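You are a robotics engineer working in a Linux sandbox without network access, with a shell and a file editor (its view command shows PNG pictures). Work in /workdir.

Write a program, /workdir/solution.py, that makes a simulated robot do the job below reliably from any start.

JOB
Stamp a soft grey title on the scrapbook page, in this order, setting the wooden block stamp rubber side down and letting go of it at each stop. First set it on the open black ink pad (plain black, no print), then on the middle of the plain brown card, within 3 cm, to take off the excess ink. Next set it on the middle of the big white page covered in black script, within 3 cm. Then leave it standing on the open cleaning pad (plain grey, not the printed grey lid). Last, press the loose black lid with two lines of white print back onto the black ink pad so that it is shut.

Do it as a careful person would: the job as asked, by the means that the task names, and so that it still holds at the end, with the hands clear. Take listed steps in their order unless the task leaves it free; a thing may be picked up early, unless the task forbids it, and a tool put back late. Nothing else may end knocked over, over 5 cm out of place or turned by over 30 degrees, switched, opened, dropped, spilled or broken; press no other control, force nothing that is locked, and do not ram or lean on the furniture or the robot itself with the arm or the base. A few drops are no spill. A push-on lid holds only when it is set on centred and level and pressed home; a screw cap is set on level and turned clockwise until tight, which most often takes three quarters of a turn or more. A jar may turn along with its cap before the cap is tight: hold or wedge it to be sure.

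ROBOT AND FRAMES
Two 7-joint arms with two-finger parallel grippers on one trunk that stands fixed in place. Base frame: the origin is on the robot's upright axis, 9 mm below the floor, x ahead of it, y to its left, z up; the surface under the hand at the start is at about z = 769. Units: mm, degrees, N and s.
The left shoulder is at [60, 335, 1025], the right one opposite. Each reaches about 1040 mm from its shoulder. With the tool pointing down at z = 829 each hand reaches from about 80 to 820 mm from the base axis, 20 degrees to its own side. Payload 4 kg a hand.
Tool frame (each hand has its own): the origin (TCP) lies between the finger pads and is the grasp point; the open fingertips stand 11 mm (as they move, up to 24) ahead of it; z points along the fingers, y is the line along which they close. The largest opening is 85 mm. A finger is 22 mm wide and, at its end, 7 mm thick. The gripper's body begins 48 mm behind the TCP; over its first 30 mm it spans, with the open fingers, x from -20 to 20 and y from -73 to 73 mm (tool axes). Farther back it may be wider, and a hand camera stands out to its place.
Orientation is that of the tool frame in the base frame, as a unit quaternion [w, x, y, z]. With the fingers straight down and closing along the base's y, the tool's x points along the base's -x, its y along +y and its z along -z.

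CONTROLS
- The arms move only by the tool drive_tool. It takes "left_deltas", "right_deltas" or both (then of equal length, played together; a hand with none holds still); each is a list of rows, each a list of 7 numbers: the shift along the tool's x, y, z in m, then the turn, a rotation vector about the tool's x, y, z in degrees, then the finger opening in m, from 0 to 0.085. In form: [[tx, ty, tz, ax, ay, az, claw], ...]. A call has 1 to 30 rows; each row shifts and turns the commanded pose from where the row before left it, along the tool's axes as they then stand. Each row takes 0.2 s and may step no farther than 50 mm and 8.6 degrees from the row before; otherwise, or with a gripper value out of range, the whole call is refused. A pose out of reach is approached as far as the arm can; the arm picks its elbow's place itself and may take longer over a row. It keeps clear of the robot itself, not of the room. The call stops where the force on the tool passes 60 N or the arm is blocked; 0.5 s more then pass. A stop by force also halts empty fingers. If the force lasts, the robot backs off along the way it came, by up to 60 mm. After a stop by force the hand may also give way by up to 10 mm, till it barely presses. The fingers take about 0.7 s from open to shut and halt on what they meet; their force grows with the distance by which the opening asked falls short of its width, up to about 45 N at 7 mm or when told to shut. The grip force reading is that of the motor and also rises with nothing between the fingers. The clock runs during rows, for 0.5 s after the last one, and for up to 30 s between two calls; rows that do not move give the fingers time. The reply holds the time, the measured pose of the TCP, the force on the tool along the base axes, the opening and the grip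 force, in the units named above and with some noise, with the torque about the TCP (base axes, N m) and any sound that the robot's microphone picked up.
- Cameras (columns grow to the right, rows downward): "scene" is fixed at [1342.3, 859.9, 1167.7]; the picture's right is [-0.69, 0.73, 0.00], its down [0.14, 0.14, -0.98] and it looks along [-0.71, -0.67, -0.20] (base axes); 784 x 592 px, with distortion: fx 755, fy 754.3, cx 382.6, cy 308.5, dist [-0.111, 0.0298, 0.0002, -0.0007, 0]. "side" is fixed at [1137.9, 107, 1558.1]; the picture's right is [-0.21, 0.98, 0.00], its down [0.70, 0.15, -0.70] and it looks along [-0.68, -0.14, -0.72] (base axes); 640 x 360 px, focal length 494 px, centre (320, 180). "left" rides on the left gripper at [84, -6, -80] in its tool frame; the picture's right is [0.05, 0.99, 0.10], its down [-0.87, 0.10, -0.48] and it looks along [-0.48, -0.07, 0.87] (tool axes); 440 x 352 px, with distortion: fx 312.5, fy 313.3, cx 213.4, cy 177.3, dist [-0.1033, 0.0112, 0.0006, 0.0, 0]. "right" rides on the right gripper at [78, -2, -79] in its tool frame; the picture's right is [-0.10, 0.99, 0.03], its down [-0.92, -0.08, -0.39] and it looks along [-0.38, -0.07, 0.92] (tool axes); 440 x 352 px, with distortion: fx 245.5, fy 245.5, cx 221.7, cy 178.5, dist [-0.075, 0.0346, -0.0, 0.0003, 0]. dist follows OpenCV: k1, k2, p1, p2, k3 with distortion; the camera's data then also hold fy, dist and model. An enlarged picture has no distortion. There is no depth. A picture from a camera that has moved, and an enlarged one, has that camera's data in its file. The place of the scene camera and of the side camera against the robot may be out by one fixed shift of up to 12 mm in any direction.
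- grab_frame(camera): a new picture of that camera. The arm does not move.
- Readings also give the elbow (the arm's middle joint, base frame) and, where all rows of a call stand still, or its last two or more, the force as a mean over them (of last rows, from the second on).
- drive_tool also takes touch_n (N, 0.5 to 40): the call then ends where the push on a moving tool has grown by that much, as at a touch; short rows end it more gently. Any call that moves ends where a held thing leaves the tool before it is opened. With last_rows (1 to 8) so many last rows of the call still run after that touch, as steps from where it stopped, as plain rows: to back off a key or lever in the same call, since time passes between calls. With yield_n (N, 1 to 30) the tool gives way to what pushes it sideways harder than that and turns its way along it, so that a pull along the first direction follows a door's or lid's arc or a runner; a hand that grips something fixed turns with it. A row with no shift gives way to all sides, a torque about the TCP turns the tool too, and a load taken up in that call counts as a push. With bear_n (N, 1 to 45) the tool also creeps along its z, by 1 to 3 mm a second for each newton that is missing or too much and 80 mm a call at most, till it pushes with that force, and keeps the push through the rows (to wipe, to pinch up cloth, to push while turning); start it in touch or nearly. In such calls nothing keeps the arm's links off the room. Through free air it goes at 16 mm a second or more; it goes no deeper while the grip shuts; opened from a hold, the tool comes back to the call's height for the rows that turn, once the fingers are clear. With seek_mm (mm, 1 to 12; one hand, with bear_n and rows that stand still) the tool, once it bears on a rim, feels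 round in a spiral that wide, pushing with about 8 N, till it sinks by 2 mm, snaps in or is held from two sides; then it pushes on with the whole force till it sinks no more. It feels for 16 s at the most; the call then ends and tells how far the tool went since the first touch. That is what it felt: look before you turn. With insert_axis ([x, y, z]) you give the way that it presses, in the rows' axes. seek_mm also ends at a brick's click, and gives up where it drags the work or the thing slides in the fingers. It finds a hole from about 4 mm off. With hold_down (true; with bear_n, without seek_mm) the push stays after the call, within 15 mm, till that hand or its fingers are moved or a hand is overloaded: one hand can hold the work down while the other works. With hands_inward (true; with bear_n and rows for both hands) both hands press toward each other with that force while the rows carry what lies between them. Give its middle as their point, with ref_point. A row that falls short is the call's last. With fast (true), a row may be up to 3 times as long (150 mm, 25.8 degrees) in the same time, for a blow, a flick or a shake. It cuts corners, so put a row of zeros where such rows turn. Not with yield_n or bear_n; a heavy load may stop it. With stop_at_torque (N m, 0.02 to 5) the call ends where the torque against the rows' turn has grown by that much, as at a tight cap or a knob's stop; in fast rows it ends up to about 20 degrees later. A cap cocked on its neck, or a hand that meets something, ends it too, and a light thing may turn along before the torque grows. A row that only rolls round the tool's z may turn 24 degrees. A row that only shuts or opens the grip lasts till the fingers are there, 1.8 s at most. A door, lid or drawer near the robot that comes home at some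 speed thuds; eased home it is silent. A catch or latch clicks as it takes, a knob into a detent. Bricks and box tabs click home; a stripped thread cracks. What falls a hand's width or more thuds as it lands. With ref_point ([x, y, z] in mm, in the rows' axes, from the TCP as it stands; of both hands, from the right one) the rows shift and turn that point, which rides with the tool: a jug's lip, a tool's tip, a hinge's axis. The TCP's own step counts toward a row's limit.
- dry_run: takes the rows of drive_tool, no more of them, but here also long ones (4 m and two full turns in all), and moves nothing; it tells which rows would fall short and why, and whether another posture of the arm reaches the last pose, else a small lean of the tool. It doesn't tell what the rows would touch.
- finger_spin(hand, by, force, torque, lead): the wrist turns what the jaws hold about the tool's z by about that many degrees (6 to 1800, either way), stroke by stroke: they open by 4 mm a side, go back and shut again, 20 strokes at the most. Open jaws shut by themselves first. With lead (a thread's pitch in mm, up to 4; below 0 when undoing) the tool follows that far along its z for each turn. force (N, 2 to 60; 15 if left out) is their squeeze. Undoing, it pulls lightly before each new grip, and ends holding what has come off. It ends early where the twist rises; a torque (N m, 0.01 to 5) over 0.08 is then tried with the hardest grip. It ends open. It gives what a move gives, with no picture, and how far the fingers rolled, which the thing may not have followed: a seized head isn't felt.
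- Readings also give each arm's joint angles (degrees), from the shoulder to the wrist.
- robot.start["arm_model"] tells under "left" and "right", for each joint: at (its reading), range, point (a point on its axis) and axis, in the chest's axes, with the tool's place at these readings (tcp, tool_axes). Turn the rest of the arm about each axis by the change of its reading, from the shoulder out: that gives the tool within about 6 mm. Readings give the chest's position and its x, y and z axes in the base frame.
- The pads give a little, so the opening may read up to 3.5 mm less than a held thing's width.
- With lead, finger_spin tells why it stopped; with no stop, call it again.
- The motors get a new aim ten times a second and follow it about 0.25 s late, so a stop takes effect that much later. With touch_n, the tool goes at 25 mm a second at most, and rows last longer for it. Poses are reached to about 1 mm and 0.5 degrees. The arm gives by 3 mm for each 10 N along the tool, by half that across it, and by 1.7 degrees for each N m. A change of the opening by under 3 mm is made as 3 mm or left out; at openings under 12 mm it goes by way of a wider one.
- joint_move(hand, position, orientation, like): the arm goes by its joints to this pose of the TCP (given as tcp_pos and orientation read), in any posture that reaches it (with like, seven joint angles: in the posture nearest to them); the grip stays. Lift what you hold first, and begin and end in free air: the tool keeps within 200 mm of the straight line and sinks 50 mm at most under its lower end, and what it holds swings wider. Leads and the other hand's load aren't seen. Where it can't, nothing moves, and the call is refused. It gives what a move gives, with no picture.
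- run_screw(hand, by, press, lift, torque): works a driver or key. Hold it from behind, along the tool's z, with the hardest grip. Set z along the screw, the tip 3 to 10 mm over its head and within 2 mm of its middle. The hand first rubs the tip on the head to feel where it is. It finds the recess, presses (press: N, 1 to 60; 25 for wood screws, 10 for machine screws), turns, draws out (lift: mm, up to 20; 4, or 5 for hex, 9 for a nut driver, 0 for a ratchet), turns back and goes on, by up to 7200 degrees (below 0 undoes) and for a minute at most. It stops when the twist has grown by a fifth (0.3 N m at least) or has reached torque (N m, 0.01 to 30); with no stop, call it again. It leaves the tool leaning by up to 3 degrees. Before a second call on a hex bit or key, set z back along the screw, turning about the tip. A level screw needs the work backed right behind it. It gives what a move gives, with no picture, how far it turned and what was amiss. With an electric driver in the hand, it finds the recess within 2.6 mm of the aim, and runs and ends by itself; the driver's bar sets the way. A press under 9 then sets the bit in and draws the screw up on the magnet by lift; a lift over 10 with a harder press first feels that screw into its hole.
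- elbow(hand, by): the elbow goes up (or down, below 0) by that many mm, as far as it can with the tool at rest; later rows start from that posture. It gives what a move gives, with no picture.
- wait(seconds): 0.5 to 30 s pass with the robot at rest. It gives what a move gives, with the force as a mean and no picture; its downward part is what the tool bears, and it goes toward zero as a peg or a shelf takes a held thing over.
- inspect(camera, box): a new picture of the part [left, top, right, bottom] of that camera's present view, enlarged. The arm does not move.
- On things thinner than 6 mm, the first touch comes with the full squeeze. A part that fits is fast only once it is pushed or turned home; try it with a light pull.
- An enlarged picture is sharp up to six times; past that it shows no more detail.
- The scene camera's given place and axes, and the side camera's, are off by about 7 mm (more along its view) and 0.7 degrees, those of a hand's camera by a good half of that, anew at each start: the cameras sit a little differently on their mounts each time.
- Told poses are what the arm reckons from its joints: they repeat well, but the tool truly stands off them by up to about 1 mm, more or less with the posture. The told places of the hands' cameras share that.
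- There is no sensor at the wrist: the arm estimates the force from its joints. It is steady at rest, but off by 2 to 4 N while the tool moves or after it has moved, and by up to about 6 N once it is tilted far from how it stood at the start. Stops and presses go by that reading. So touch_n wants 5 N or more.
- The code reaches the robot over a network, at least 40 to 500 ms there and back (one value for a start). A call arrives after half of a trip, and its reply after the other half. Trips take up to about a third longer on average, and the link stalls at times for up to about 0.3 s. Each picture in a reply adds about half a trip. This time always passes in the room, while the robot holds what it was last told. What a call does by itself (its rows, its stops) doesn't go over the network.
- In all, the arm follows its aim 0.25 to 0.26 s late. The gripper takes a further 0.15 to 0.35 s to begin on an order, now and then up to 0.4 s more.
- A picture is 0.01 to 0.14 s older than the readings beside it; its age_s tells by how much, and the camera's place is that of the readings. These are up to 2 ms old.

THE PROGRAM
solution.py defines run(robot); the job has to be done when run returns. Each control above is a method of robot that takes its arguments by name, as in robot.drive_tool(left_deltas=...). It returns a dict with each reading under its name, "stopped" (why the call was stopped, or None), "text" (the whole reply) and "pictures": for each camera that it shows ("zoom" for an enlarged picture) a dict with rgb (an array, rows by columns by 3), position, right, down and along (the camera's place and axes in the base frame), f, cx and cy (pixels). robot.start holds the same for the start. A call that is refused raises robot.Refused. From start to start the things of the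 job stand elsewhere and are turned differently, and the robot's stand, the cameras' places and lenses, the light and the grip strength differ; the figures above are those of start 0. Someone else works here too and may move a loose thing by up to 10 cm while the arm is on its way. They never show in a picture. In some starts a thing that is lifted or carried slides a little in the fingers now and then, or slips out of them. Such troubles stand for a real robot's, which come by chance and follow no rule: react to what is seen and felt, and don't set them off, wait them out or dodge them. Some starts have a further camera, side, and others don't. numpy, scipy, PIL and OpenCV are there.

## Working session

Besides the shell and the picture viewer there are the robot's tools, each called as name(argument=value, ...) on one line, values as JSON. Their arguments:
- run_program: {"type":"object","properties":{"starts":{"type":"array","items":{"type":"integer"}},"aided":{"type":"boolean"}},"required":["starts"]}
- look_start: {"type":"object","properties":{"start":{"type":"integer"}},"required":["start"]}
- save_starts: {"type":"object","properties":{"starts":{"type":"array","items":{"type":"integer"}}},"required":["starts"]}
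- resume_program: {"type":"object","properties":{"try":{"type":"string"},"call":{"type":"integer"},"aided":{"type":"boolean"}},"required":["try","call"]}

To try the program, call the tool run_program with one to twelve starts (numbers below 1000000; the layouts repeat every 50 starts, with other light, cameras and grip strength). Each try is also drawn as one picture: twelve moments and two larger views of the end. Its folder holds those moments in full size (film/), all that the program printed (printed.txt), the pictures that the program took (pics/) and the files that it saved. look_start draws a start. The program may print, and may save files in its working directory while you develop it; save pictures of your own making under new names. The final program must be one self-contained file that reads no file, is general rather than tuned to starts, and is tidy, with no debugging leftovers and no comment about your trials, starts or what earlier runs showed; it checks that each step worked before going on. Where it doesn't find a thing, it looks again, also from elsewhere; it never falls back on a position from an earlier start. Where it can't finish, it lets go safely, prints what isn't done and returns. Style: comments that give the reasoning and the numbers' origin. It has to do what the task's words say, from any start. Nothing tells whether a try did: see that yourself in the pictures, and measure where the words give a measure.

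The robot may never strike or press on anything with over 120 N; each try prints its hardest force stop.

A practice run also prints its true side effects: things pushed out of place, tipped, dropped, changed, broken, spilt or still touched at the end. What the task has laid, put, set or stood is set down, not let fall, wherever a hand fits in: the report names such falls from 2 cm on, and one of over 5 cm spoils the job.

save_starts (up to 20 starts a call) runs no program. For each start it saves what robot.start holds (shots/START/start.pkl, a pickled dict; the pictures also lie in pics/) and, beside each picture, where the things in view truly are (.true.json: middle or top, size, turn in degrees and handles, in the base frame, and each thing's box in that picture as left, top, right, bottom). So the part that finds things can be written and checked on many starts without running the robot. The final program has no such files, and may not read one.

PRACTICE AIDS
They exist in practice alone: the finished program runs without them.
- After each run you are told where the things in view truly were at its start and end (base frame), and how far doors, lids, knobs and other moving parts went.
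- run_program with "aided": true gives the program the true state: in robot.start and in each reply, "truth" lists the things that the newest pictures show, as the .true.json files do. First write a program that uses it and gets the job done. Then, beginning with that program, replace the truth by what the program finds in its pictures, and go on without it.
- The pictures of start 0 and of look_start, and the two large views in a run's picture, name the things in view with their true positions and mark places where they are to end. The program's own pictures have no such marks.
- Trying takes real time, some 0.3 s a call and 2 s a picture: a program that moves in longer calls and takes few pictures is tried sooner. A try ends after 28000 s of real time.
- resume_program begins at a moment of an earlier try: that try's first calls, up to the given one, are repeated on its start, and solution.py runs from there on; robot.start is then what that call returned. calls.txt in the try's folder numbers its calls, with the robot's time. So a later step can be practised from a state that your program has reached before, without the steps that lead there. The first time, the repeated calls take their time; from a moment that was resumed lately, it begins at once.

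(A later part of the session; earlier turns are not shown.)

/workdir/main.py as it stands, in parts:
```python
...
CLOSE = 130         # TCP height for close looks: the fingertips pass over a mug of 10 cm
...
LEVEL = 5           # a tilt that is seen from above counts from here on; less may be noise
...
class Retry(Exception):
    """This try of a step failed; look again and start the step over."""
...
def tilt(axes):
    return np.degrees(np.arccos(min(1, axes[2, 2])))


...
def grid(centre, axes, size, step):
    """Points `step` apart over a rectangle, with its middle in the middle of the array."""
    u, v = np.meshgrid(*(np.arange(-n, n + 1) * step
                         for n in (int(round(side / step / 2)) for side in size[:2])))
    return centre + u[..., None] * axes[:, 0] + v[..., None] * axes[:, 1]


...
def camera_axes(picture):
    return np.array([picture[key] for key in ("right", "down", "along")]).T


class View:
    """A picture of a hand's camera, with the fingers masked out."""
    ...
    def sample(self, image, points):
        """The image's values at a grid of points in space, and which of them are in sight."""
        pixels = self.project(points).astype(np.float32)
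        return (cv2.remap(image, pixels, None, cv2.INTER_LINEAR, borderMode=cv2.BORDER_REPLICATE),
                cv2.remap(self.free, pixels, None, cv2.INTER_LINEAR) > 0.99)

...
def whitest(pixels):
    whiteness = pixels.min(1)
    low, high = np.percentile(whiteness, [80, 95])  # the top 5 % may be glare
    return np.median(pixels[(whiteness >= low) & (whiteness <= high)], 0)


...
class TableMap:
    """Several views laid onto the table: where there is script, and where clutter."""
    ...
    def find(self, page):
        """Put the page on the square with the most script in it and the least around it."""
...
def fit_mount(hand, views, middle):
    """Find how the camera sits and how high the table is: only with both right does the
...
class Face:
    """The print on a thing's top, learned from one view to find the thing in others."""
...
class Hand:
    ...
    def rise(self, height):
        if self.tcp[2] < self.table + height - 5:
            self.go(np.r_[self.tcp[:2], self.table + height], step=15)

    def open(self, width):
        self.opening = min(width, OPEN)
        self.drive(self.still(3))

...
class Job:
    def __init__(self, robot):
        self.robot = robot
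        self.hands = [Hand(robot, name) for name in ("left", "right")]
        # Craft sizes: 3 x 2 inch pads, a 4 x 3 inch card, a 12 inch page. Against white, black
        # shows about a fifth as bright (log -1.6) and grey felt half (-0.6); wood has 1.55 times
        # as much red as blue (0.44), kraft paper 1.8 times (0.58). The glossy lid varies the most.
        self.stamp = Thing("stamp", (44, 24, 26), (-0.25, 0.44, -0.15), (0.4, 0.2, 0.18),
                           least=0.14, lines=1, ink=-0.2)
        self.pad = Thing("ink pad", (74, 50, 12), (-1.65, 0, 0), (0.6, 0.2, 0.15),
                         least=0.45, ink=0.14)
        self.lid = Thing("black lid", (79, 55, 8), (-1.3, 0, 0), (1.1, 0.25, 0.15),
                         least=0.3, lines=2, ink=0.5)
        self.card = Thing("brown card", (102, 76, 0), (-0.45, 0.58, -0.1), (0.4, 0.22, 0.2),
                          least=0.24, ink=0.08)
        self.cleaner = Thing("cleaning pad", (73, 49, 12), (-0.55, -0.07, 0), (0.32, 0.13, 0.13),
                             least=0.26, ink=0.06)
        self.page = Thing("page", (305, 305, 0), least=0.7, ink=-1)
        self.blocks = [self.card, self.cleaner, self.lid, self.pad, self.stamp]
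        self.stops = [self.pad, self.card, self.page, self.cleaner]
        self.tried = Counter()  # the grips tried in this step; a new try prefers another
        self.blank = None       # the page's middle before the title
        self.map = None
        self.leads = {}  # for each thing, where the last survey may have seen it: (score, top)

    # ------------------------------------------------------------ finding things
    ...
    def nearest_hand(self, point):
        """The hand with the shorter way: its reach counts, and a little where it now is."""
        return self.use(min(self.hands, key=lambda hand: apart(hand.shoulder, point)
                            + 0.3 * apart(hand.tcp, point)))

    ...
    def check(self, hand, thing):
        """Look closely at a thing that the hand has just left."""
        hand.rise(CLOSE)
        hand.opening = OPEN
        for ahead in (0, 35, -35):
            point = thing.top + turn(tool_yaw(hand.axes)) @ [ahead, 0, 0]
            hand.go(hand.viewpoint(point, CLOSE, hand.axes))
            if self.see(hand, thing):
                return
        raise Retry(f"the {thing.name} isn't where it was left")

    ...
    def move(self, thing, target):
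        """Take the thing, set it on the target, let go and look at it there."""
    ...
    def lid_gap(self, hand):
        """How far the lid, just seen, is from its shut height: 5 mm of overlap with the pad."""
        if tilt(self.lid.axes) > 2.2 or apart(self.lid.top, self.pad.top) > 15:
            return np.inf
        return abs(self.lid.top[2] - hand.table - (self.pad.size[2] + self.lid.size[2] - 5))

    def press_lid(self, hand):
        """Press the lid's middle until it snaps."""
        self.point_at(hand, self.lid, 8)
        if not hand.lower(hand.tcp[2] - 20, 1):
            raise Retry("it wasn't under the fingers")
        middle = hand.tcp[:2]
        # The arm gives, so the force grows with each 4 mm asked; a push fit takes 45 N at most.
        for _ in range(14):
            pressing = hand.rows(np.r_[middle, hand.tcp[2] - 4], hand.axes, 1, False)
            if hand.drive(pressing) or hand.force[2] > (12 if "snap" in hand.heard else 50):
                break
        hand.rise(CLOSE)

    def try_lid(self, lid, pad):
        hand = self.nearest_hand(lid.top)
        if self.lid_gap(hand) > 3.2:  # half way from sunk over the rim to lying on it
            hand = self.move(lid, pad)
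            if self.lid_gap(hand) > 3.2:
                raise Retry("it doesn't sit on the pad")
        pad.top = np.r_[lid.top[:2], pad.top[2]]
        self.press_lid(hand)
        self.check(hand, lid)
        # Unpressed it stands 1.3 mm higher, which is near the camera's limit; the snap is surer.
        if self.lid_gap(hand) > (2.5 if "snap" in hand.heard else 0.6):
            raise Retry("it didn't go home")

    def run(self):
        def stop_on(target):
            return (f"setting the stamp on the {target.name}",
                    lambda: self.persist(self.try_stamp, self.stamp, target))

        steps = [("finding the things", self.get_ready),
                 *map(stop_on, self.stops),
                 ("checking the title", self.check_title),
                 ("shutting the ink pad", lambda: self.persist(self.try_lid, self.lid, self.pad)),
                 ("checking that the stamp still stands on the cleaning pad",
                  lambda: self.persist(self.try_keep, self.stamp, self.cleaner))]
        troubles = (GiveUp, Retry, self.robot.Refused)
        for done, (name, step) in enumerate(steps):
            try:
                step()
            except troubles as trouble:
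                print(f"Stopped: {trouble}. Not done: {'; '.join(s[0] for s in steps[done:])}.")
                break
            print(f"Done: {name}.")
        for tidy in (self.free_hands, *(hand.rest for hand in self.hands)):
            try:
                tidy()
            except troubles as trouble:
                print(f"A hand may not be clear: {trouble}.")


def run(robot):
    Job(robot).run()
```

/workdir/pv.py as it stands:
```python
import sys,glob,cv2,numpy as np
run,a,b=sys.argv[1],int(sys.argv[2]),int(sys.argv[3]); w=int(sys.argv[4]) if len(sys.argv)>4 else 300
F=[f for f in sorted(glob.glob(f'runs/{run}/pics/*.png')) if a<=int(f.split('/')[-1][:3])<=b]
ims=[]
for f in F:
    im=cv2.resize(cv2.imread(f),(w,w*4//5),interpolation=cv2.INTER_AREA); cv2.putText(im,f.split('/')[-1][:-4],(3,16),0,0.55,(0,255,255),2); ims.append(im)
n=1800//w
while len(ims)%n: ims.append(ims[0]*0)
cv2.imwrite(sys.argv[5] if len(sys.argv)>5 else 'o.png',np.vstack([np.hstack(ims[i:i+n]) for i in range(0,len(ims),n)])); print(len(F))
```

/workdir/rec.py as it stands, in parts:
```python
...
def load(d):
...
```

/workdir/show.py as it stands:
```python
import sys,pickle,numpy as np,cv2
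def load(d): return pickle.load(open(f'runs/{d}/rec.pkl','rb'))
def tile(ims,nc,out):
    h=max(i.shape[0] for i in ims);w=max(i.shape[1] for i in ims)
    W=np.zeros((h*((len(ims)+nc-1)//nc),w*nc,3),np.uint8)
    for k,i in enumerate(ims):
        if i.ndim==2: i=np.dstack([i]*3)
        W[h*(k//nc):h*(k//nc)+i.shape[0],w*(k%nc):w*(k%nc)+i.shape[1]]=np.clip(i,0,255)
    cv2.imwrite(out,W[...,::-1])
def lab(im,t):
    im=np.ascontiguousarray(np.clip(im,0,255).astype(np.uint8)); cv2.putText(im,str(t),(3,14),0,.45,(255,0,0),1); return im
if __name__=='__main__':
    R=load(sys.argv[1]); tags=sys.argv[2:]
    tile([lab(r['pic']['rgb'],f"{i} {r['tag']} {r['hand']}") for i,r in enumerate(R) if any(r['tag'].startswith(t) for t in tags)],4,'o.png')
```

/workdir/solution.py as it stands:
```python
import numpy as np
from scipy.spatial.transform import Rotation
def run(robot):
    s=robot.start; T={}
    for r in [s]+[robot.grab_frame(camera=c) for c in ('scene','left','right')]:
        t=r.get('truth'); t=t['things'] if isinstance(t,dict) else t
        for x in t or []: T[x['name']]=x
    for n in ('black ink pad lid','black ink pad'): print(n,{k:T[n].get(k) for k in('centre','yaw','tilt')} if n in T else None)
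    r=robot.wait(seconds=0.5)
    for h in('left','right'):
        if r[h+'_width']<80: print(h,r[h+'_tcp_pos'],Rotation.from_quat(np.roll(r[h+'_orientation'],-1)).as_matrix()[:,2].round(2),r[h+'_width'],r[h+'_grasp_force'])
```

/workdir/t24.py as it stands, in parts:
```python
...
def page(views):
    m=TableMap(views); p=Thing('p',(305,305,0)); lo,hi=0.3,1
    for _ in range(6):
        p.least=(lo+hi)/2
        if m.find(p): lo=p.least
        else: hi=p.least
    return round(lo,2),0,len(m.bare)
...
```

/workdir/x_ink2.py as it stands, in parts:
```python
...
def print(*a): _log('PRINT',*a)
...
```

```bash
cd /workdir && cat dbg.py; cat mk.sh; cat rec.py; cat ev.sh; cat x_shot.py
```

```text
# ======== test wrapper
import pickle as _pk, time as _tm, builtins as _bi
_LOG=[];_REC=[];_T={};_TAG=['']
_N={'stamp':'road trip stamp','ink pad':'black ink pad','black lid':'black ink pad lid','brown card':'kraft card','page':'script scrapbook page','cleaning pad':'stamp cleaning pad'}
np.set_printoptions(suppress=True,linewidth=200,precision=2)
def _log(*a): _LOG.append(' '.join(str(x) for x in a))
def print(*a):
    _log('PRINT',*a)
    if not str(a[0]).startswith('Done'): _bi.print(*a)
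def _truth(r):
    t=r.get('truth'); t=t['things'] if isinstance(t,dict) else t
    for x in t or []:
        o=_T.get(x['name'])
        if o and 'pennant' not in x['name'] and (np.linalg.norm(np.subtract(o['centre'],x['centre']))>1.8 or abs(o.get('tilt',0)-x.get('tilt',0))>2): _log('      MOVED',x['name'],o['centre'],o.get('yaw'),'->',x['centre'],x.get('yaw'),x.get('tilt'))
        _T[x['name']]=x
def _err(name,top,axes):
    t=_T.get(_N.get(name))
    if not t or top is None: return ''
    c=np.r_[t['centre'][:2],t['top_z'] if 'top_z' in t else t['centre'][2]+t['size'][2]/2]
    return f"ERR {top-c} yaw {wrap(heading(axes[:,0])-t['yaw'],180) if 'yaw' in t else 0:.1f} tilt {tilt(axes):.1f}/{t.get('tilt')}"
class _Robot:
    def __init__(s,r): s.r=r; s.start=r.start; s.Refused=r.Refused; _truth(r.start); s.n=0
    def __getattr__(s,k):
        def f(**kw):
            r=getattr(s.r,k)(**kw); s.n+=1
            if k in('drive_tool','joint_move'):
                h=kw.get('hand') or ('left' if 'left_deltas' in kw else 'right'); A=Rotation.from_quat(np.roll(r[h+'_orientation'],-1)).as_matrix()
                ex={a:b for a,b in r.items() if not a.startswith(('left_','right_','left joints','right joints','chest','text','pictures','truth','time','stopped'))}
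                _log('   ',s.n,r['time'],k[0],h,len(kw.get(h+'_deltas',[])),r[h+'_tcp_pos'],round(tool_yaw(A)),round(np.degrees(np.arctan2(A[2,0],-A[2,2]))),'F',r[h+'_force'],'w',r[h+'_width'],'q',np.round(r[h+'_joint angles']).astype(int),[a for a in kw if 'deltas' not in a] or '',(r['stopped'] or '')[:70],ex or '')
            _truth(r); return r
        return f
_vi=View.__init__
def _v(s,hand,pic):
    _vi(s,hand,pic); p=dict(pic); p['rgb']=cv2.imencode('.png',np.asarray(pic['rgb'],np.uint8))[1]
    _REC.append(dict(tag=_TAG[0],hand=hand.name,pic=p,w=hand.width,p=hand.tcp,R=hand.axes,T={k:_T[k] for k in _N.values() if k in _T},holds=hand.holds,known={t.name:(t.top,t.axes) for t in _JOB[0].blocks+[_JOB[0].page]})); s.id=len(_REC)-1
View.__init__=_v
def _wrap(o,n,fmt,tag=None):
    f=o[n] if isinstance(o,dict) else getattr(o,n)
    def g(*a,**k):
        if tag: _TAG[0]=tag(*a,**k)
        r=f(*a,**k); m=fmt(r,*a,**k)
        if m: _log(n.upper(),m)
        return r
    if isinstance(o,dict): o[n]=g
    else: setattr(o,n,g)
_G=globals()
_wrap(Job,'see',lambda r,s,h,t,*a,**k:f"{t.name} {r} #{len(_REC)-1} {t.top} {'' if t.top is None else (round(t.yaw,1),round(t.top[2]-h.table,1),round(tilt(t.axes),1))} {_err(t.name,t.top,t.axes)}".replace('np.float64',''),lambda s,h,t,*a,**k:'see '+t.name)
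_wrap(Job,'survey',lambda *a:'',lambda *a:'survey')
_wrap(Job,'search_page',lambda r,s:f"{s.page.top} {_err('page',s.page.top,s.page.axes)}",lambda *a:'page')
_wrap(Job,'calibrate',lambda r,s,h,v:f"{h.name} {r} {h.mount} {h.table:.1f} true {_T.get('script scrapbook page',{}).get('top_z')}",lambda *a:'calib')
_wrap(Job,'plan',lambda r,s,t,g,*a,**k:r and f"{t.name}>{g.name} {r.cost:.1f} {r.hand.name} q{r.quarter} lean {r.lean}")
_wrap(Job,'seat_in_hand',lambda r,s,h,t,seat,*a,**k:f"#{len(_REC)-1} {r[0]} d {r[0]-seat[0]} {rotation_vector(r[1]@seat[1].T)} {_err(t.name,h.tcp+h.axes@r[0],h.axes@r[1])}",lambda s,h,t,*a,**k:'held '+t.name)
_wrap(_G,'spot_fallen',lambda r,s,*a:f"#{len(_REC)-1} {r and (r.size,r.top,round(r.yaw))} {_T.get('road trip stamp',{}).get('centre')}",lambda *a:'fallen')
_wrap(Job,'plan_tipping',lambda r,s,*a:f"{r[0].cost:.1f} {r[0].hand.name} q{r[0].quarter} lean {r[0].lean} -> {r[1].round()} {r[2]:.0f} {r[3]}")
_wrap(Job,'title_shows',lambda r,*a:f"{r}")
_INK=[]
_wrap(Job,'ink_on_page',lambda r,*a:(_INK.append(r),_pk.dump(_INK,open('ink.pkl','wb')),f"#{len(_REC)-1}")[2],lambda *a:'ink')
_wrap(Job,'lid_gap',lambda r,*a:f"{r:.2f}")
_wrap(Face,'search',lambda r,s,v,*a:f"  #{v.id} {r[0]:.2f}")
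_wrap(Face,'refine',lambda r,s,v,*a:f"  #{v.id} {r[0]:.2f}")
_wrap(_G,'spot',lambda r,v,ts:len(ts)<4 and f"  #{v.id} {[[(round(a,2),b[:2].round().tolist()) for a,b,c in r[t][:3]] for t in ts]}")
_wrap(_G,'outline',lambda r,v,top,axes,*a,**k:f"  #{v.id} {axes.T@(r[0]-top)} {heading((axes.T@r[1])[:,0]):.2f}")
_JOB=[]
def run(robot):
    t=_tm.process_time()
    try:
        _JOB[:]=[Job(_Robot(robot))]; _JOB[0].run()
    except Exception:
        import traceback; print(traceback.format_exc())
    _log('CPU',round(_tm.process_time()-t),'pics',len(_REC))
    open('log.txt','w').write('\n'.join(_LOG)+'\n'); _pk.dump((_REC,{h.name:(h.mount,h.table) for h in _JOB[0].hands}),open('rec2.pkl','wb'))
cat main.py dbg.py $1 > solution.py
import pickle,numpy as np,cv2,sys,types
import main
from show import tile,lab
np.set_printoptions(suppress=True,linewidth=200,precision=2)
N={'stamp':'road trip stamp','ink pad':'black ink pad','black lid':'black ink pad lid','brown card':'kraft card','page':'script scrapbook page','cleaning pad':'stamp cleaning pad'}
def load(d):
    R,C=pickle.load(open(f'runs/{d}/rec2.pkl','rb'))
    for i,r in enumerate(R): r['cal']=C[r['hand']]; r['i']=i; r['zoom']='dist' not in r['pic']
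    cast={}
    for r in R:
        if r['tag']=='calib' and r['hand'] not in cast:
            v=view(r); p,s=v.sample(v.rgb,main.grid(*r['known']['page'],(200,200),1)); w=main.whitest(p[s]); cast[r['hand']]=w/w[1]
    for r in R: r['cast']=cast.get(r['hand'])
    return R
def view(r):
    p=dict(r['pic']); p['rgb']=cv2.imdecode(p['rgb'],1)
    return main.View(types.SimpleNamespace(name=r['hand'],width=r['w'],tcp=r['p'],axes=r['R'],cast=r.get('cast'),mount=r['cal'][0],table=r['cal'][1]),p)
def job():
    s=pickle.load(open('shots/0/start.pkl','rb')); return main.Job(types.SimpleNamespace(start=s))
def tru(r,k):
    t=r['T'].get(N[k])
    if t is None: return None
    if 'corners' in t:
        c=np.array(t['corners']); e=sorted([c[1]-c[0],c[2]-c[1]],key=lambda a:-np.linalg.norm(a))
        return np.r_[t['centre'][:2],t['top_z']],main.turn(main.heading(e[0]))
    return np.r_[t['centre'][:2],t['centre'][2]+t['size'][2]/2],main.turn(t['yaw'])
if __name__=='__main__':
    R=load(sys.argv[1]); ids=[j for a in sys.argv[2:] for j in (range(int(a.split('-')[0]),int(a.split('-')[-1])+1))]
    tile([lab((lambda v:(v.rgb-8)*np.dstack([1+0*v.free,1+0*v.free,2-v.free]))(view(R[i])),f"{i} {R[i]['tag']}") for i in ids],4,'o.png')
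OLD=['009_start%d'%i for i in (1,26,17,2,19,21,13,28,33,10)]+['006_start14']
def load_old(d):
    R=pickle.load(open(f'runs/{d}/rec.pkl','rb')); M,Z=pickle.load(open('cal.pkl','rb'))[d]
    for i,r in enumerate(R): r['cal']=M[r['hand']],Z[r['hand']]; r['i']=i; r['zoom']='dist' not in r['pic']; r['pic']['rgb']=cv2.imencode('.png',r['pic']['rgb'])[1]
    return R
# notable events of runs
for d in runs/$1*; do echo "== $d $(grep CPU $d/log.txt) t=$(grep -E '^ +[0-9]+ [0-9.]+ [dj] ' $d/log.txt | tail -1 | awk '{print $2}') reach=$(grep -c 'out of reach' $d/log.txt) jm=$(grep -cE '^ +[0-9]+ [0-9.]+ j ' $d/log.txt) gaps $(grep LID_GAP $d/log.txt | awk '{printf $2" "}') snap=$(grep -c snap $d/log.txt)"
grep -nE "PRINT [^D]|SEE .* False|CALIBRATE .* False|MOVED (kraft|script|stamp clean)" $d/log.txt | sed -E 's/None//g; s/\.0//g; s/ +/ /g; s/(False #[0-9]+).*/\1/' | cut -c1-130; done

_tk=Job.try_keep
def _keep(s,*a):
    _tk(s,*a)
    for t in (s.cleaner,s.pad,s.page,s.card):
        h=s.nearest_hand(t.top); h.aim(t.top,CLOSE,lean=-10 if t.size[2] else 25); _TAG[0]='shot'; h.zoom(h.look(),corners(t.top,t.axes,(80,70,0)))
    if _T: l,p=_T['black ink pad lid'],_T['black ink pad']; _log('PRINT lid-pad',np.subtract(l['centre'],p['centre']),l['tilt'],round(wrap(l['yaw']-p['yaw'],180)))
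Job.try_keep=_keep
_wrap(Job,'try_stamp',lambda r,s,st,t:_T and f"{t.name} {(np.subtract(_T['road trip stamp']['centre'],_T[_N[t.name]]['centre'])).astype(int).tolist()}")
```

```bash
cd /workdir && cp main.py solution.py && ls runs/038_start86/pics/*.png | xargs -n1 basename | head -75 | sed 's/.png//' | tr '\n' ' '; cat runs/038_start86/pics/298_zoom.json; echo; cat runs/038_start86/pics/297_right.json; python3 pv.py 038_start86 70 110 225 o.png
```

```text
000_left 000_right 000_scene 000_side 009_left 012_left 014_left 017_left 020_right 023_right 025_right 028_right 032_left 034_left 037_left 039_left 042_left 044_left 047_left 053_right 055_right 057_right 060_right 062_right 065_right 067_right 073_left 075_left 078_left 080_left 082_left 083_zoom 087_left 088_zoom 090_left 091_zoom 092_zoom 094_left 095_zoom 098_left 099_zoom 101_left 102_left 103_zoom 107_left 108_zoom 120_left 121_zoom 122_left 123_zoom 125_left 126_zoom 133_left 134_zoom 142_left 143_zoom 155_left 156_zoom 157_left 158_zoom 160_left 161_zoom 168_left 169_zoom 170_left 171_zoom 179_left 180_zoom 181_left 182_zoom 185_left 186_zoom 196_left 197_left 198_zoom {"position": [810.2, -62.8, 990.8], "right": [0.4197, -0.9074, 0.0168], "down": [-0.907, -0.4187, 0.0435], "along": [-0.0324, -0.0335, -0.9989], "f": 637.4, "cx": 215.0, "cy": 171.8, "age_s": 0.045}
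{"position": [810.3, -63.1, 991.1], "right": [0.4194, -0.9076, 0.0169], "down": [-0.9072, -0.4184, 0.0429], "along": [-0.0319, -0.0333, -0.9989], "f": 270.9, "cx": 216.3, "cy": 166.7, "fy": 269.8, "dist": [-0.0861, 0.0197, -0.0014, 0.0013, 0], "model": "radial", "age_s": 0.03}20xargs: basename: terminated by signal 13
```

View /workdir/o.png

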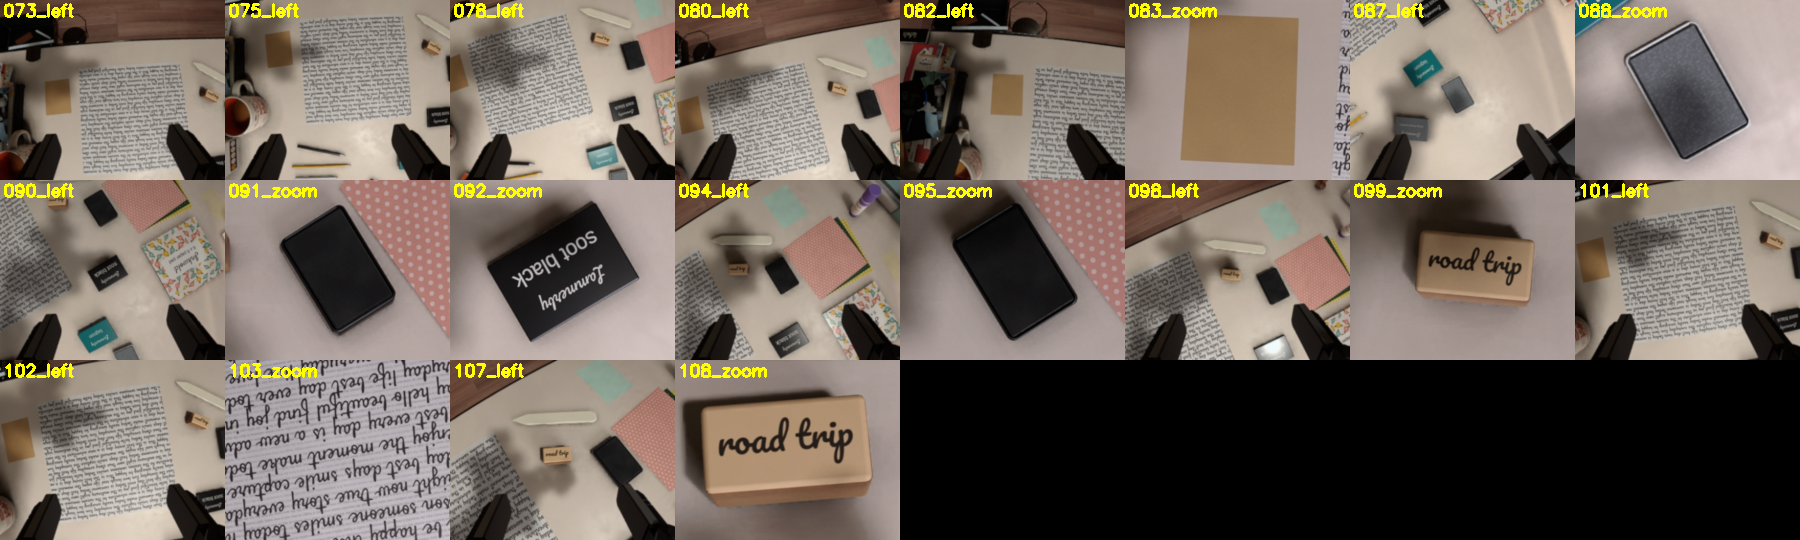

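```bash
cd /workdir && cat > off.py <<'E'
"""Offline: redo calibration and the lid's measurements from the pictures of a plain run."""
import json,glob,cv2,numpy as np,sys,types,importlib
import main as M
from scipy.spatial.transform import Rotation
np.set_printoptions(suppress=True,linewidth=200,precision=2)
def pic(f):
    c=json.load(open(f[:-4]+'.json')); c={k:(np.array(v) if isinstance(v,list) else v) for k,v in c.items()}
    c['rgb']=cv2.imread(f)[...,::-1]; return c
def setup(run):
    F=[f for f in sorted(glob.glob(f'runs/{run}/pics/*.png'))]
    H={}
    for n in('left','right'):
        p=pic(f'runs/{run}/pics/000_{n}.png')
        A=np.diag([-1.,1,-1]); h=types.SimpleNamespace(name=n,width=85,mount=np.zeros(6),table=769,cast=None,eye=np.array([81,-4,-80.]),eye_axes=A.T@M.camera_axes(p)); H[n]=h
    V=[];last=None
    for f in F:
        k,n=f.split('/')[-1][:-4].split('_')
        if k=='000': continue
        h=H.get(n,last); last=h; V.append((int(k),n,h,f))
    def view(i,width=85):
        k,n,h,f=V[i]; p=pic(f); h.width=width
        if n!='zoom':
            h.axes=Rotation.from_matrix(M.camera_axes(p)@h.eye_axes.T).as_matrix(); h.tcp=p['position']-h.axes@h.eye
        return M.View(h,p)
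    import pickle
    J=M.Job(types.SimpleNamespace(start=pickle.load(open('shots/0/start.pkl','rb'))))
    sv=[view(i) for i in range(8)]; M.TableMap(sv).find(J.page)
    for j,h in enumerate(H.values()):
        sh=np.array([60,335*(1-2*j),1025.]); t=(sh-J.page.top)*[1,1,0]; d=np.linalg.norm(t); pt=J.page.top+t/d*np.clip(d-560,-60,90)
        vs=[view(8+7*j+i) for i in range(7)]
        ok=M.fit_mount(h,vs+[v for v in sv if v.hand is h],pt)
        paper,seen=vs[0].sample(vs[0].rgb,M.grid(pt,J.page.axes,(90,90),1)); w=M.whitest(paper[seen]); h.cast=w/w[1]
        print(run,h.name,ok,h.mount,round(h.table,2))
    return J,H,V,view
if __name__=='__main__':
    J,H,V,view=setup('038_start86'); ix={v[0]:i for i,v in enumerate(V)}
    def see(k):
        i=[ix[k]]; h=V[i[0]][2]
        h.look=lambda:view(ix[k])
        def zoom(*a): i[0]+=1; return view(i[0])
        h.zoom=zoom
        r=J.see(h,J.lid); print(k,h.name,r,J.lid.top,round(J.lid.top[2]-h.table,2),round(J.lid.yaw,1),'tilt',round(M.tilt(J.lid.axes),2),np.degrees(J.lid.axes[2,:2]),round(J.lid.face.scale,4))
    rf=M.Face.refine
    def refine(s,*a):
        r=rf(s,*a); print('      refine',round(r[0],2),r[1],np.degrees(r[2][2,:2])); return r
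    M.Face.refine=refine
    for k in (90,254,282,297,301,305,327,332,364,381,385,402,406,423,444,465,507): see(k)
E
python3 off.py
```

```text
038_start86 left True [ 2.64 -1.08 11.38  0.06 -0.15 -0.16] 763.6
038_start86 right True [-2.06  0.84 11.57  0.07  0.14  0.13] 762.14
90 left True [664.18  -1.67 771.6 ] 8.0 86.9 tilt 0.0 [0. 0.] 1.0
      refine 0.86 [664.24  -2.9  769.95] [-0.76  1.39]
254 right True [664.24  -2.89 770.14] 8.0 86.7 tilt 0.0 [0. 0.] 0.9991
      refine 0.83 [802.65 -70.85 778.31] [-0.48  1.  ]
282 right True [802.65 -70.85 778.31] 16.17 -1.8 tilt 1.11 [-0.48  1.  ] 0.9991
      refine 0.84 [801.43 -71.45 777.53] [-0.67  2.14]
297 right True [801.43 -71.45 777.53] 15.39 -1.9 tilt 2.24 [-0.67  2.14] 0.9991
      refine 0.86 [801.24 -71.44 777.52] [0.17 3.  ]
301 right True [801.24 -71.44 777.52] 15.38 -1.8 tilt 3.0 [0.17 3.  ] 0.9991
      refine 0.83 [801.64 -71.45 777.18] [-0.71  1.75]
305 right True [801.64 -71.45 777.18] 15.04 -1.9 tilt 1.89 [-0.71  1.75] 0.9991
      refine 0.86 [800.57 -73.38 777.53] [0.13 3.05]
327 right True [800.57 -73.38 777.53] 15.39 -2.4 tilt 3.06 [0.13 3.05] 0.9991
      refine 0.9 [800.68 -72.55 778.99] [ 0.26 -0.05]
332 left True [800.68 -72.55 778.99] 15.39 -2.3 tilt 0.26 [ 0.26 -0.05] 0.9991
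      refine 0.93 [801.04 -74.42 779.58] [ 0.15 -0.19]
364 left True [801.04 -74.42 779.58] 15.97 -2.0 tilt 0.25 [ 0.15 -0.19] 0.9991
      refine 0.93 [803.82 -76.09 779.35] [ 0.16 -0.2 ]
381 left True [803.82 -76.09 779.35] 15.74 -1.9 tilt 0.25 [ 0.16 -0.2 ] 0.9991
      refine 0.93 [804.03 -75.57 779.57] [ 0.16 -0.1 ]
385 left True [804.03 -75.57 779.57] 15.97 -1.9 tilt 0.19 [ 0.16 -0.1 ] 0.9991
      refine 0.92 [806.44 -76.29 779.32] [ 0.21 -0.05]
402 left True [806.44 -76.29 779.32] 15.72 -1.8 tilt 0.22 [ 0.21 -0.05] 0.9991
      refine 0.94 [806.55 -75.97 779.78] [ 0.07 -0.19]
406 left True [806.55 -75.97 779.78] 16.18 -1.9 tilt 0.21 [ 0.07 -0.19] 0.9991
      refine 0.91 [808.92 -77.89 779.26] [ 0.22 -0.23]
423 left True [808.92 -77.89 779.26] 15.65 -1.9 tilt 0.32 [ 0.22 -0.23] 0.9991
      refine 0.91 [811.95 -79.12 779.37] [ 0.18 -0.19]
444 left True [811.95 -79.12 779.37] 15.77 -1.9 tilt 0.26 [ 0.18 -0.19] 0.9991
      refine 0.91 [814.75 -80.63 779.42] [ 0.15 -0.2 ]
465 left True [814.75 -80.63 779.42] 15.82 -1.8 tilt 0.25 [ 0.15 -0.2 ] 0.9991
      refine 0.92 [818.5  -83.56 779.46] [ 0.16 -0.17]
507 left True [818.5  -83.56 779.46] 15.86 -1.7 tilt 0.23 [ 0.16 -0.17] 0.9991
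```

```bash
cd /workdir && grep -l "didn't go home\|doesn't sit on the pad" runs/*/log.txt runs/*/printed.txt 2>/dev/null | tr '\n' ' '; echo; for f in runs/*/log.txt; do if grep -q LID_GAP $f; then echo "$(dirname $f | cut -c6-) snap=$(grep -c snap $f) $(grep LID_GAP $f | awk '{printf $2" "}')"; fi; done | paste - - - | cut -c1-200; grep -h CALIBRATE runs/03[0-3]*/log.txt | head -12
```

```text
runs/012_start1/log.txt runs/016_start14/log.txt runs/012_start1/printed.txt runs/016_start14/printed.txt runs/038_start86/printed.txt 
012_start1 snap=1 inf inf inf inf inf inf inf 2.84 2.80 3.02 3.02 2.77 3.08 3.08 2.94 3.04 3.04 0.53 	016_start13 snap=1 inf 1.27 0.28 	016_start14 snap=1 inf 0.63 0.61 0.83 0.83 0.67 0.84 0.84 0.82 0
016_start33 snap=1 inf 1.73 0.81 	018_start26 snap=1 inf 1.47 0.63 	018_start28 snap=1 inf 1.63 0.66 
018_start3 snap=1 inf 1.30 0.74 	018_start4 snap=1 inf 1.53 0.02 	019_start20 snap=1 inf 1.08 0.42 
019_start31 snap=1 inf 0.73 0.59 	019_start5 snap=1 inf 1.66 0.62 	019_start6 snap=1 inf 1.78 0.54 
019_start7 snap=1 inf 1.65 0.48 	019_start8 snap=1 inf 1.82 0.09 	020_start11 snap=1 inf inf 1.34 0.39 
020_start12 snap=1 inf inf 1.28 0.51 	020_start9 snap=1 inf inf 1.86 0.71 	021_start15 snap=1 inf 1.64 0.73 
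021_start18 snap=1 inf 0.20 0.49 	023_start10 snap=1 inf 1.65 0.39 	023_start17 snap=1 inf 1.60 0.68 
023_start23 snap=1 inf 1.43 0.28 	023_start24 snap=1 inf 1.90 0.55 	026_start0 snap=1 inf 1.86 0.78 
026_start1 snap=1 inf 1.48 0.64 	026_start17 snap=1 inf 1.77 0.65 	026_start19 snap=1 inf inf 1.83 0.37 
026_start2 snap=1 inf 1.93 0.67 	026_start21 snap=1 inf 1.75 0.44 	028_start25 snap=1 inf inf 1.96 0.20 
028_start27 snap=1 inf 1.69 1.06 	028_start29 snap=1 inf 1.58 0.59 	028_start30 snap=1 inf 2.01 0.30 
028_start32 snap=1 inf 2.00 0.85 	028_start34 snap=1 inf 1.71 0.54 	031_start103 snap=1 inf inf 1.65 0.20 
031_start109 snap=1 inf 1.55 0.74 	031_start111 snap=1 inf 1.56 0.54 	031_start112 snap=1 inf inf 1.51 0.53 
031_start114 snap=1 inf 1.90 0.59 	031_start118 snap=1 inf 1.16 0.50 	031_start129 snap=1 inf 1.39 0.10 
033_start108 snap=1 inf 1.65 0.54 	033_start112 snap=1 inf 1.57 0.35 	033_start126 snap=1 inf 1.69 0.51 
033_start129 snap=1 inf 1.35 0.27 	033_start133 snap=1 inf 1.56 0.16 	033_start159 snap=1 inf 1.52 0.51 
033_start164 snap=1 inf 1.38 0.60 	033_start171 snap=1 inf 1.44 0.42 	036_start36 snap=1 inf inf inf inf 0.26 1.13 
036_start40 snap=1 inf inf 1.64 0.65 	036_start43 snap=1 inf 1.75 0.50 	
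CALIBRATE left True [ 0.91  4.74  1.7   0.36 -0.23  0.13] 759.5 true 760.0
CALIBRATE right True [ 2.93 -1.8  -2.11 -0.42 -0.02 -0.15] 759.3 true 760.0
CALIBRATE left True [ 0.88 -4.78 -2.42  0.4   0.53  0.8 ] 754.1 true 754.0
CALIBRATE right True [ 0.03 -4.52  3.23 -0.52  0.06  0.27] 754.1 true 754.0
CALIBRATE left True [ 0.78  0.43 -0.82  0.15  0.07  0.14] 754.7 true 755.0
CALIBRATE right True [-2.51  1.76  2.28 -0.06 -0.06  0.57] 754.6 true 755.0
CALIBRATE left True [-0.87 -1.03  2.39  0.02 -0.25  0.01] 768.0 true 768.0
CALIBRATE right True [-1.64  1.23  4.03 -0.23  0.08 -0.01] 767.6 true 768.0
CALIBRATE left True [ 2.73 -2.93  5.26  0.36  0.11 -0.27] 763.3 true 763.0
CALIBRATE right True [-0.18  1.18  6.57 -0.66  0.25  0.11] 763.1 true 763.0
CALIBRATE left True [ 4.05 -0.14 -2.44  0.09 -0.03 -0.05] 763.7 true 763.0
CALIBRATE right True [-2.91  2.18  0.39  0.33 -0.31 -0.07] 763.1 true 763.0
```

```bash
cd /workdir && cat > t40.py <<'E'
import glob,re
out=[]
for f in sorted(glob.glob('runs/0[2-3]*/log.txt')):
    L=open(f).read().split('\n'); 
    for i,l in enumerate(L):
        m=re.match(r"SEE black lid True.*\((.*), (.*), (.*)\)(.*)",l)
        if m and 13<float(m[2])<23: out.append((f[5:-8],float(m[2]),float(m[3]),m[4].split('/')[-1].strip(),any('snap' in x for x in L[:i])))
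import numpy as np
for s in (True,False):
    o=[x for x in out if x[4]==s]; print(s,len(o),'h',np.percentile([x[1] for x in o],[0,5,50,95,100]),'tilt',np.percentile([x[2] for x in o],[0,50,90,95,100]))
print([x[:4] for x in out if x[2]>1.5 or x[1]>17.3])
E
python3 t40.py
```

```text
Traceback (most recent call last):
  File "/workdir/t40.py", line 7, in <module>
    if m and 13<float(m[2])<23: out.append((f[5:-8],float(m[2]),float(m[3]),m[4].split('/')[-1].strip(),any('snap' in x for x in L[:i])))
                ~~~~~^^^^^^
ValueError: could not convert string to float: '(8.0)'
```

```bash
cd /workdir && grep -h "SEE black lid True" runs/033_start108/log.txt | head -3; sed -i 's/m=re.match(.*/m=re.match(r"SEE black lid True.*?\\] ([-\\d.]+), ([-\\d.]+), ([-\\d.]+)(.*)",l.replace("(","").replace(")",""))/' t40.py && python3 t40.py; grep -h CALIBRATE runs/*/log.txt | grep True | sed 's/.*\[//; s/\].*//' | awk '{print ($3<0?-$3:$3)}' | sort -n | tail -12 | tr '\n' ' '; grep -n "SEE black lid\|LID_GAP\|PRINT\|snap\|MOVED black" runs/036_start36/log.txt | cut -c1-170
```

```text
SEE black lid True #35 [766.12  24.67 764.53] ((94.6), (8.0), (0.0)) ERR [0.12 0.67 0.53] yaw -0.4 tilt 0.0/0
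SEE black lid True #93 [766.02  24.56 764.53] ((94.6), (8.0), (0.0)) ERR [0.02 0.56 0.53] yaw -0.4 tilt 0.0/0
SEE black lid True #101 [618.69   3.95 773.18] ((111.0), (16.7), (0.5)) ERR [-0.31  0.95  0.18] yaw 0.0 tilt 0.5/0
True 40 h [13.9   15.085 15.5   15.8   16.1  ] tilt [0.    0.2   0.4   0.405 0.5  ]
False 40 h [14.7   16.295 16.6   17.005 17.2  ] tilt [0.    0.3   0.7   0.805 1.   ]
[]
7.63 7.66 8.3 8.32 8.37 8.46 8.97 9.8 10.66 10.78 11.45 12.78 53:SEE black lid True #32 [659.97  -2.91 772.2 ] ((86.6), (8.0), (0.0)) ERR [-2.03 -0.91  1.2 ] yaw -0.4 tilt 0.0/0
67:PRINT Done: finding the things.
116:PRINT Done: setting the stamp on the ink pad.
189:PRINT Done: setting the stamp on the brown card.
241:PRINT Done: setting the stamp on the page.
289:PRINT Done: setting the stamp on the cleaning pad.
296:PRINT Done: checking the title.
297:LID_GAP inf
305:SEE black lid True #92 [662.91  -1.87 771.  ] ((86.6), (8.0), (0.0)) ERR [ 0.91  0.13 -0.  ] yaw -0.4 tilt 0.0/0
311:      MOVED black ink pad lid [662.0, -2.0, 767.0] 87.0 -> [664.0, -2.0, 768.0] 87.0 0
314:      MOVED black ink pad lid [664.0, -2.0, 768.0] 87.0 -> [664.0, -2.0, 794.0] 87.0 0
316:      MOVED black ink pad lid [664.0, -2.0, 794.0] 87.0 -> [711.0, -70.0, 794.0] -2.0 0
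318:      MOVED black ink pad lid [711.0, -70.0, 794.0] -2.0 -> [743.0, -9.0, 793.0] -2.0 0
327:      MOVED black ink pad lid [743.0, -9.0, 794.0] -2.0 -> [794.0, -75.0, 791.0] -2.0 1
334:      MOVED black ink pad lid [795.0, -74.0, 792.0] -2.0 -> [794.0, -74.0, 786.0] -2.0 0
336:      MOVED black ink pad lid [794.0, -74.0, 786.0] -2.0 -> [795.0, -74.0, 779.0] -2.0 0
338:      MOVED black ink pad lid [795.0, -74.0, 779.0] -2.0 -> [795.0, -74.0, 782.0] -2.0 6
340:      MOVED black ink pad [798.0, -73.0, 769.0] -2.0 -> [799.0, -69.0, 769.0] -2.0 0
341:      MOVED black ink pad lid [795.0, -74.0, 782.0] -2.0 -> [799.0, -69.0, 780.0] -2.0 6
343:      MOVED black ink pad lid [799.0, -69.0, 780.0] -2.0 -> [799.0, -69.0, 779.0] -2.0 0
346:      MOVED black ink pad lid [800.0, -69.0, 779.0] -2.0 -> [800.0, -69.0, 784.0] -2.0 0
348:      MOVED black ink pad lid [800.0, -69.0, 784.0] -2.0 -> [801.0, -69.0, 792.0] -2.0 0
350:      MOVED black ink pad lid [801.0, -69.0, 792.0] -2.0 -> [664.0, -2.0, 792.0] 87.0 0
352:      MOVED black ink pad lid [664.0, -2.0, 792.0] 87.0 -> [664.0, -2.0, 767.0] 87.0 0
355:PRINT Trouble with the black lid: it didn't sink over the rim. Looking again.
361:SEE black lid True #100 [664.85  -2.3  771.  ] ((86.5), (8.0), (0.0)) ERR [ 0.85 -0.3  -0.  ] yaw -0.5 tilt 0.0/0
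366:LID_GAP inf
374:SEE black lid True #104 [662.45  -3.04 772.2 ] ((86.4), (8.0), (0.0)) ERR [-1.55 -1.04  1.2 ] yaw -0.6 tilt 0.0/0
382:      MOVED black ink pad lid [663.0, -3.0, 767.0] 87.0 -> [663.0, -3.0, 794.0] 87.0 1
384:      MOVED black ink pad lid [663.0, -3.0, 794.0] 87.0 -> [714.0, -65.0, 796.0] 178.0 0
386:      MOVED black ink pad lid [714.0, -65.0, 796.0] 178.0 -> [746.0, -3.0, 796.0] 178.0 0
395:      MOVED black ink pad lid [746.0, -3.0, 796.0] 178.0 -> [795.0, -65.0, 793.0] 178.0 1
401:      MOVED black ink pad lid [795.0, -65.0, 792.0] 178.0 -> [796.0, -64.0, 786.0] 178.0 0
403:      MOVED black ink pad lid [796.0, -64.0, 786.0] 178.0 -> [797.0, -65.0, 779.0] 178.0 0
405:      MOVED black ink pad lid [797.0, -65.0, 779.0] 178.0 -> [796.0, -64.0, 787.0] 178.0 0
407:      MOVED black ink pad lid [796.0, -64.0, 787.0] 178.0 -> [796.0, -65.0, 793.0] 178.0 0
409:      MOVED black ink pad lid [796.0, -65.0, 793.0] 178.0 -> [663.0, -2.0, 791.0] 86.0 0
411:      MOVED black ink pad lid [663.0, -2.0, 791.0] 86.0 -> [663.0, -3.0, 767.0] 86.0 0
414:PRINT Trouble with the black lid: the ink pad wasn't under the lid. Looking again.
420:SEE black lid True #112 [660.91  -3.54 772.2 ] ((86.2), (8.0), (0.0)) ERR [-2.09 -0.54  1.2 ] yaw 0.2 tilt 0.0/0
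425:LID_GAP inf
433:SEE black lid True #116 [664.06  -2.92 771.  ] ((86.2), (8.0), (0.0)) ERR [ 1.06  0.08 -0.  ] yaw 0.2 tilt 0.0/0
441:      MOVED black ink pad lid [663.0, -3.0, 768.0] 86.0 -> [663.0, -3.0, 794.0] 86.0 1
443:      MOVED black ink pad lid [663.0, -3.0, 794.0] 86.0 -> [711.0, -66.0, 794.0] -2.0 0
445:      MOVED black ink pad lid [711.0, -66.0, 794.0] -2.0 -> [742.0, -5.0, 793.0] -2.0 0
454:      MOVED black ink pad lid [742.0, -5.0, 793.0] -2.0 -> [796.0, -70.0, 792.0] -2.0 1
460:      MOVED black ink pad lid [796.0, -70.0, 792.0] -2.0 -> [795.0, -70.0, 786.0] -1.0 1
463:      MOVED black ink pad lid [795.0, -70.0, 785.0] -2.0 -> [795.0, -70.0, 780.0] -2.0 0
465:      MOVED black ink pad lid [795.0, -70.0, 780.0] -2.0 -> [796.0, -70.0, 782.0] -3.0 7
467:      MOVED black ink pad [799.0, -68.0, 769.0] -2.0 -> [800.0, -65.0, 769.0] -2.0 0
468:      MOVED black ink pad lid [796.0, -70.0, 782.0] -3.0 -> [799.0, -65.0, 781.0] -2.0 6
470:      MOVED black ink pad [800.0, -65.0, 769.0] -2.0 -> [801.0, -63.0, 769.0] -2.0 0
471:      MOVED black ink pad lid [799.0, -65.0, 781.0] -2.0 -> [801.0, -64.0, 779.0] -1.0 1
474:      MOVED black ink pad [802.0, -63.0, 769.0] -2.0 -> [800.0, -63.0, 769.0] -2.0 0
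475:      MOVED black ink pad lid [802.0, -64.0, 779.0] -1.0 -> [801.0, -64.0, 784.0] -1.0 0
477:      MOVED black ink pad lid [801.0, -64.0, 784.0] -1.0 -> [802.0, -64.0, 792.0] -1.0 1
479:      MOVED black ink pad lid [802.0, -64.0, 792.0] -1.0 -> [664.0, -2.0, 792.0] 86.0 1
481:      MOVED black ink pad lid [664.0, -2.0, 792.0] 86.0 -> [664.0, -2.0, 767.0] 86.0 0
484:PRINT Trouble with the black lid: it didn't sink over the rim. Looking again.
490:SEE black lid True #124 [664.27  -2.6  771.  ] ((86.3), (8.0), (0.0)) ERR [ 0.27 -0.6  -0.  ] yaw 0.3 tilt 0.0/0
495:LID_GAP inf
503:SEE black lid True #128 [661.66  -2.85 772.2 ] ((86.2), (8.0), (0.0)) ERR [-2.34 -0.85  1.2 ] yaw 0.2 tilt 0.0/0
511:      MOVED black ink pad lid [663.0, -2.0, 767.0] 87.0 -> [664.0, -2.0, 794.0] 87.0 0
513:      MOVED black ink pad lid [664.0, -2.0, 794.0] 87.0 -> [714.0, -60.0, 795.0] 178.0 1
515:      MOVED black ink pad lid [714.0, -60.0, 795.0] 178.0 -> [746.0, 1.0, 796.0] 178.0 0
524:      MOVED black ink pad lid [746.0, 1.0, 796.0] 178.0 -> [796.0, -59.0, 793.0] 178.0 0
530:      MOVED black ink pad lid [796.0, -59.0, 793.0] 178.0 -> [796.0, -60.0, 786.0] 178.0 0
532:      MOVED black ink pad lid [796.0, -60.0, 786.0] 178.0 -> [796.0, -60.0, 779.0] 178.0 1
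534:      MOVED black ink pad lid [796.0, -60.0, 779.0] 178.0 -> [797.0, -58.0, 781.0] 178.0 6
536:      MOVED black ink pad lid [797.0, -58.0, 781.0] 178.0 -> [801.0, -64.0, 780.0] 178.0 7
538:      MOVED black ink pad lid [801.0, -64.0, 780.0] 178.0 -> [801.0, -64.0, 776.0] 178.0 0
546:SEE black lid True #136 [799.37 -65.84 778.93] ((177.9), (14.7), (0.3)) ERR [-1.63 -1.84 -1.07] yaw -0.1 tilt 0.3/0
547:LID_GAP 0.26
555:    381 686.8 d left 5 [794.9, -63.6, 802.9] -29 33 F [-4.4, 2.3, 15.7] w 0.0 q [ 41  68  37  52 -53  39  28]   {'heard': 'snap'}
557:      MOVED black ink pad [802.0, -65.0, 769.0] -2.0 -> [797.0, -63.0, 769.0] -2.0 0
558:      MOVED black ink pad lid [802.0, -65.0, 775.0] 178.0 -> [797.0, -63.0, 775.0] 178.0 0
564:SEE black lid True #138 [795.07 -64.51 778.06] ((177.9), (13.9), (0.5)) ERR [-1.93 -1.51 -0.94] yaw -0.1 tilt 0.5/0
565:LID_GAP 1.13
566:PRINT Done: shutting the ink pad.
577:PRINT lid-pad [0. 0. 6.] 0 0
578:PRINT Done: checking that the stamp still stands on the cleaning pad.
```

```bash
cd /workdir && grep -oh "'heard': '[^']*'" runs/*/log.txt | sort | uniq -c; python3 - <<'E'
s=open('main.py').read()
def rep(a,b):
    global s
    assert s.count(a)==1,a
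    s=s.replace(a,b)
rep('''        self.blank = None       # the page's middle before the title
''','''        self.blank = None       # the page's middle before the title
        self.snapped = False    # the lid was heard to go home; it won't be heard a second time
        self.caught = False     # the lid bore a full press in vain, so one side is on the rim
''')
rep("if tilt(self.lid.axes) > 2.2 or","if tilt(self.lid.axes) > LEVEL or")
rep('''        """Press the lid's middle until it snaps."""''','''        """Press the lid's middle until it snaps. True if it did."""''')
rep('''                break
        hand.rise(CLOSE)

    def try_lid''','''                break
        hand.rise(CLOSE)
        return "snap" in hand.heard

    def try_lid''')
a=s.index("    def try_lid"); b=s.index("    def run(self):")
s=s[:a]+'''    def try_lid(self, lid, pad):
        hand = self.nearest_hand(lid.top)
        sunk = 3.2  # half way from a lid that has sunk over the rim to one that lies on it
        if self.caught or self.lid_gap(hand) > sunk:
            self.caught = False
            hand = self.move(lid, pad)
            self.snapped = False  # it sank anew, so it had been open
            if self.lid_gap(hand) > sunk:
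                raise Retry("it doesn't sit on the pad")
        pad.top = np.r_[lid.top[:2], pad.top[2]]
        self.snapped = self.snapped or self.press_lid(hand)
        self.check(hand, lid)
        # Unpressed it stands 1.3 mm higher, which is near the camera's limit; the snap is surer.
        if self.lid_gap(hand) > (sunk if self.snapped else 0.6):
            self.caught = not self.snapped
            raise Retry("it didn't go home")

'''+s[b:]
open('main.py','w').write(s)
E
diff main_v11.py main.py; cat x_hook.py | head -40
```

```text
     59 'heard': 'snap'
760a761,762
>         self.snapped = False    # the lid was heard to go home; it won't be heard a second time
>         self.caught = False     # the lid bore a full press in vain, so one side is on the rim
1370c1372
<         if tilt(self.lid.axes) > 2.2 or apart(self.lid.top, self.pad.top) > 15:
---
>         if tilt(self.lid.axes) > LEVEL or apart(self.lid.top, self.pad.top) > 15:
1375c1377
<         """Press the lid's middle until it snaps."""
---
>         """Press the lid's middle until it snaps. True if it did."""
1385a1388
>         return "snap" in hand.heard
1389c1392,1394
<         if self.lid_gap(hand) > 3.2:  # half way from sunk over the rim to lying on it
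---
>         sunk = 3.2  # half way from a lid that has sunk over the rim to one that lies on it
>         if self.caught or self.lid_gap(hand) > sunk:
>             self.caught = False
1391c1396,1397
<             if self.lid_gap(hand) > 3.2:
---
>             self.snapped = False  # it sank anew, so it had been open
>             if self.lid_gap(hand) > sunk:
1394c1400
<         self.press_lid(hand)
---
>         self.snapped = self.snapped or self.press_lid(hand)
1397c1403,1404
<         if self.lid_gap(hand) > (2.5 if "snap" in hand.heard else 0.6):
---
>         if self.lid_gap(hand) > (sunk if self.snapped else 0.6):
>             self.caught = not self.snapped

def _hook(s):
    s.get_ready(); lid,pad=s.lid,s.pad; out={k:'' for k in 'ABC'}
    plan=s.approach(lid,pad); hand=plan.hand; seat=s.take(lid,plan)
    for n in range(18):
        k='ABC'[n%3]
        try:
            level=turn(s.carry(lid,pad,plan,seat)-90*plan.quarter)
            top=pad.top+UP*lid.size[2]; sides=np.sign((hand.shoulder-top)@level)*[1,1,0]; corner=level@sides
            seat=s.hover(hand,lid,seat,top+corner*3,level); hand.lower(hand.tcp[2]-18,1)
            top[2]=(hand.tcp+hand.axes@seat[0])[2]
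            for o,over,dip in {'A':((3,2,5),(-1.2,1.5,5),(-2,-3,0)),'B':((3,2,5),(-1,1.5,5),(-4,-3,0)),'C':((3,2,5),(-1,1.5,5),(-2.5,-1,2.5),(-3,-3,0))}[k]:
                axes=level@rotation(np.degrees(np.cross(UP,dip*sides/lid.size)))
                hand.drive(hand.rows(*s.holding_at(seat,top+corner*o+UP*over,axes),1,False),touch_n=2*TOUCH)
            hand.drive(hand.rows(hand.tcp-UP*1.5,hand.axes,1,False))
            out[k]+=f" {_T['black ink pad lid']['centre'][2]-_T['black ink pad']['centre'][2]:.0f}"
            hand.go(hand.tcp+UP*8,step=1)
        except Retry as e:
            out[k]+=' x'; s.recover(lid,pad); plan=s.approach(lid,pad); hand=plan.hand; seat=s.take(lid,plan)
    print(plan.quarter,plan.lean,out)
Job.run=_hook
```

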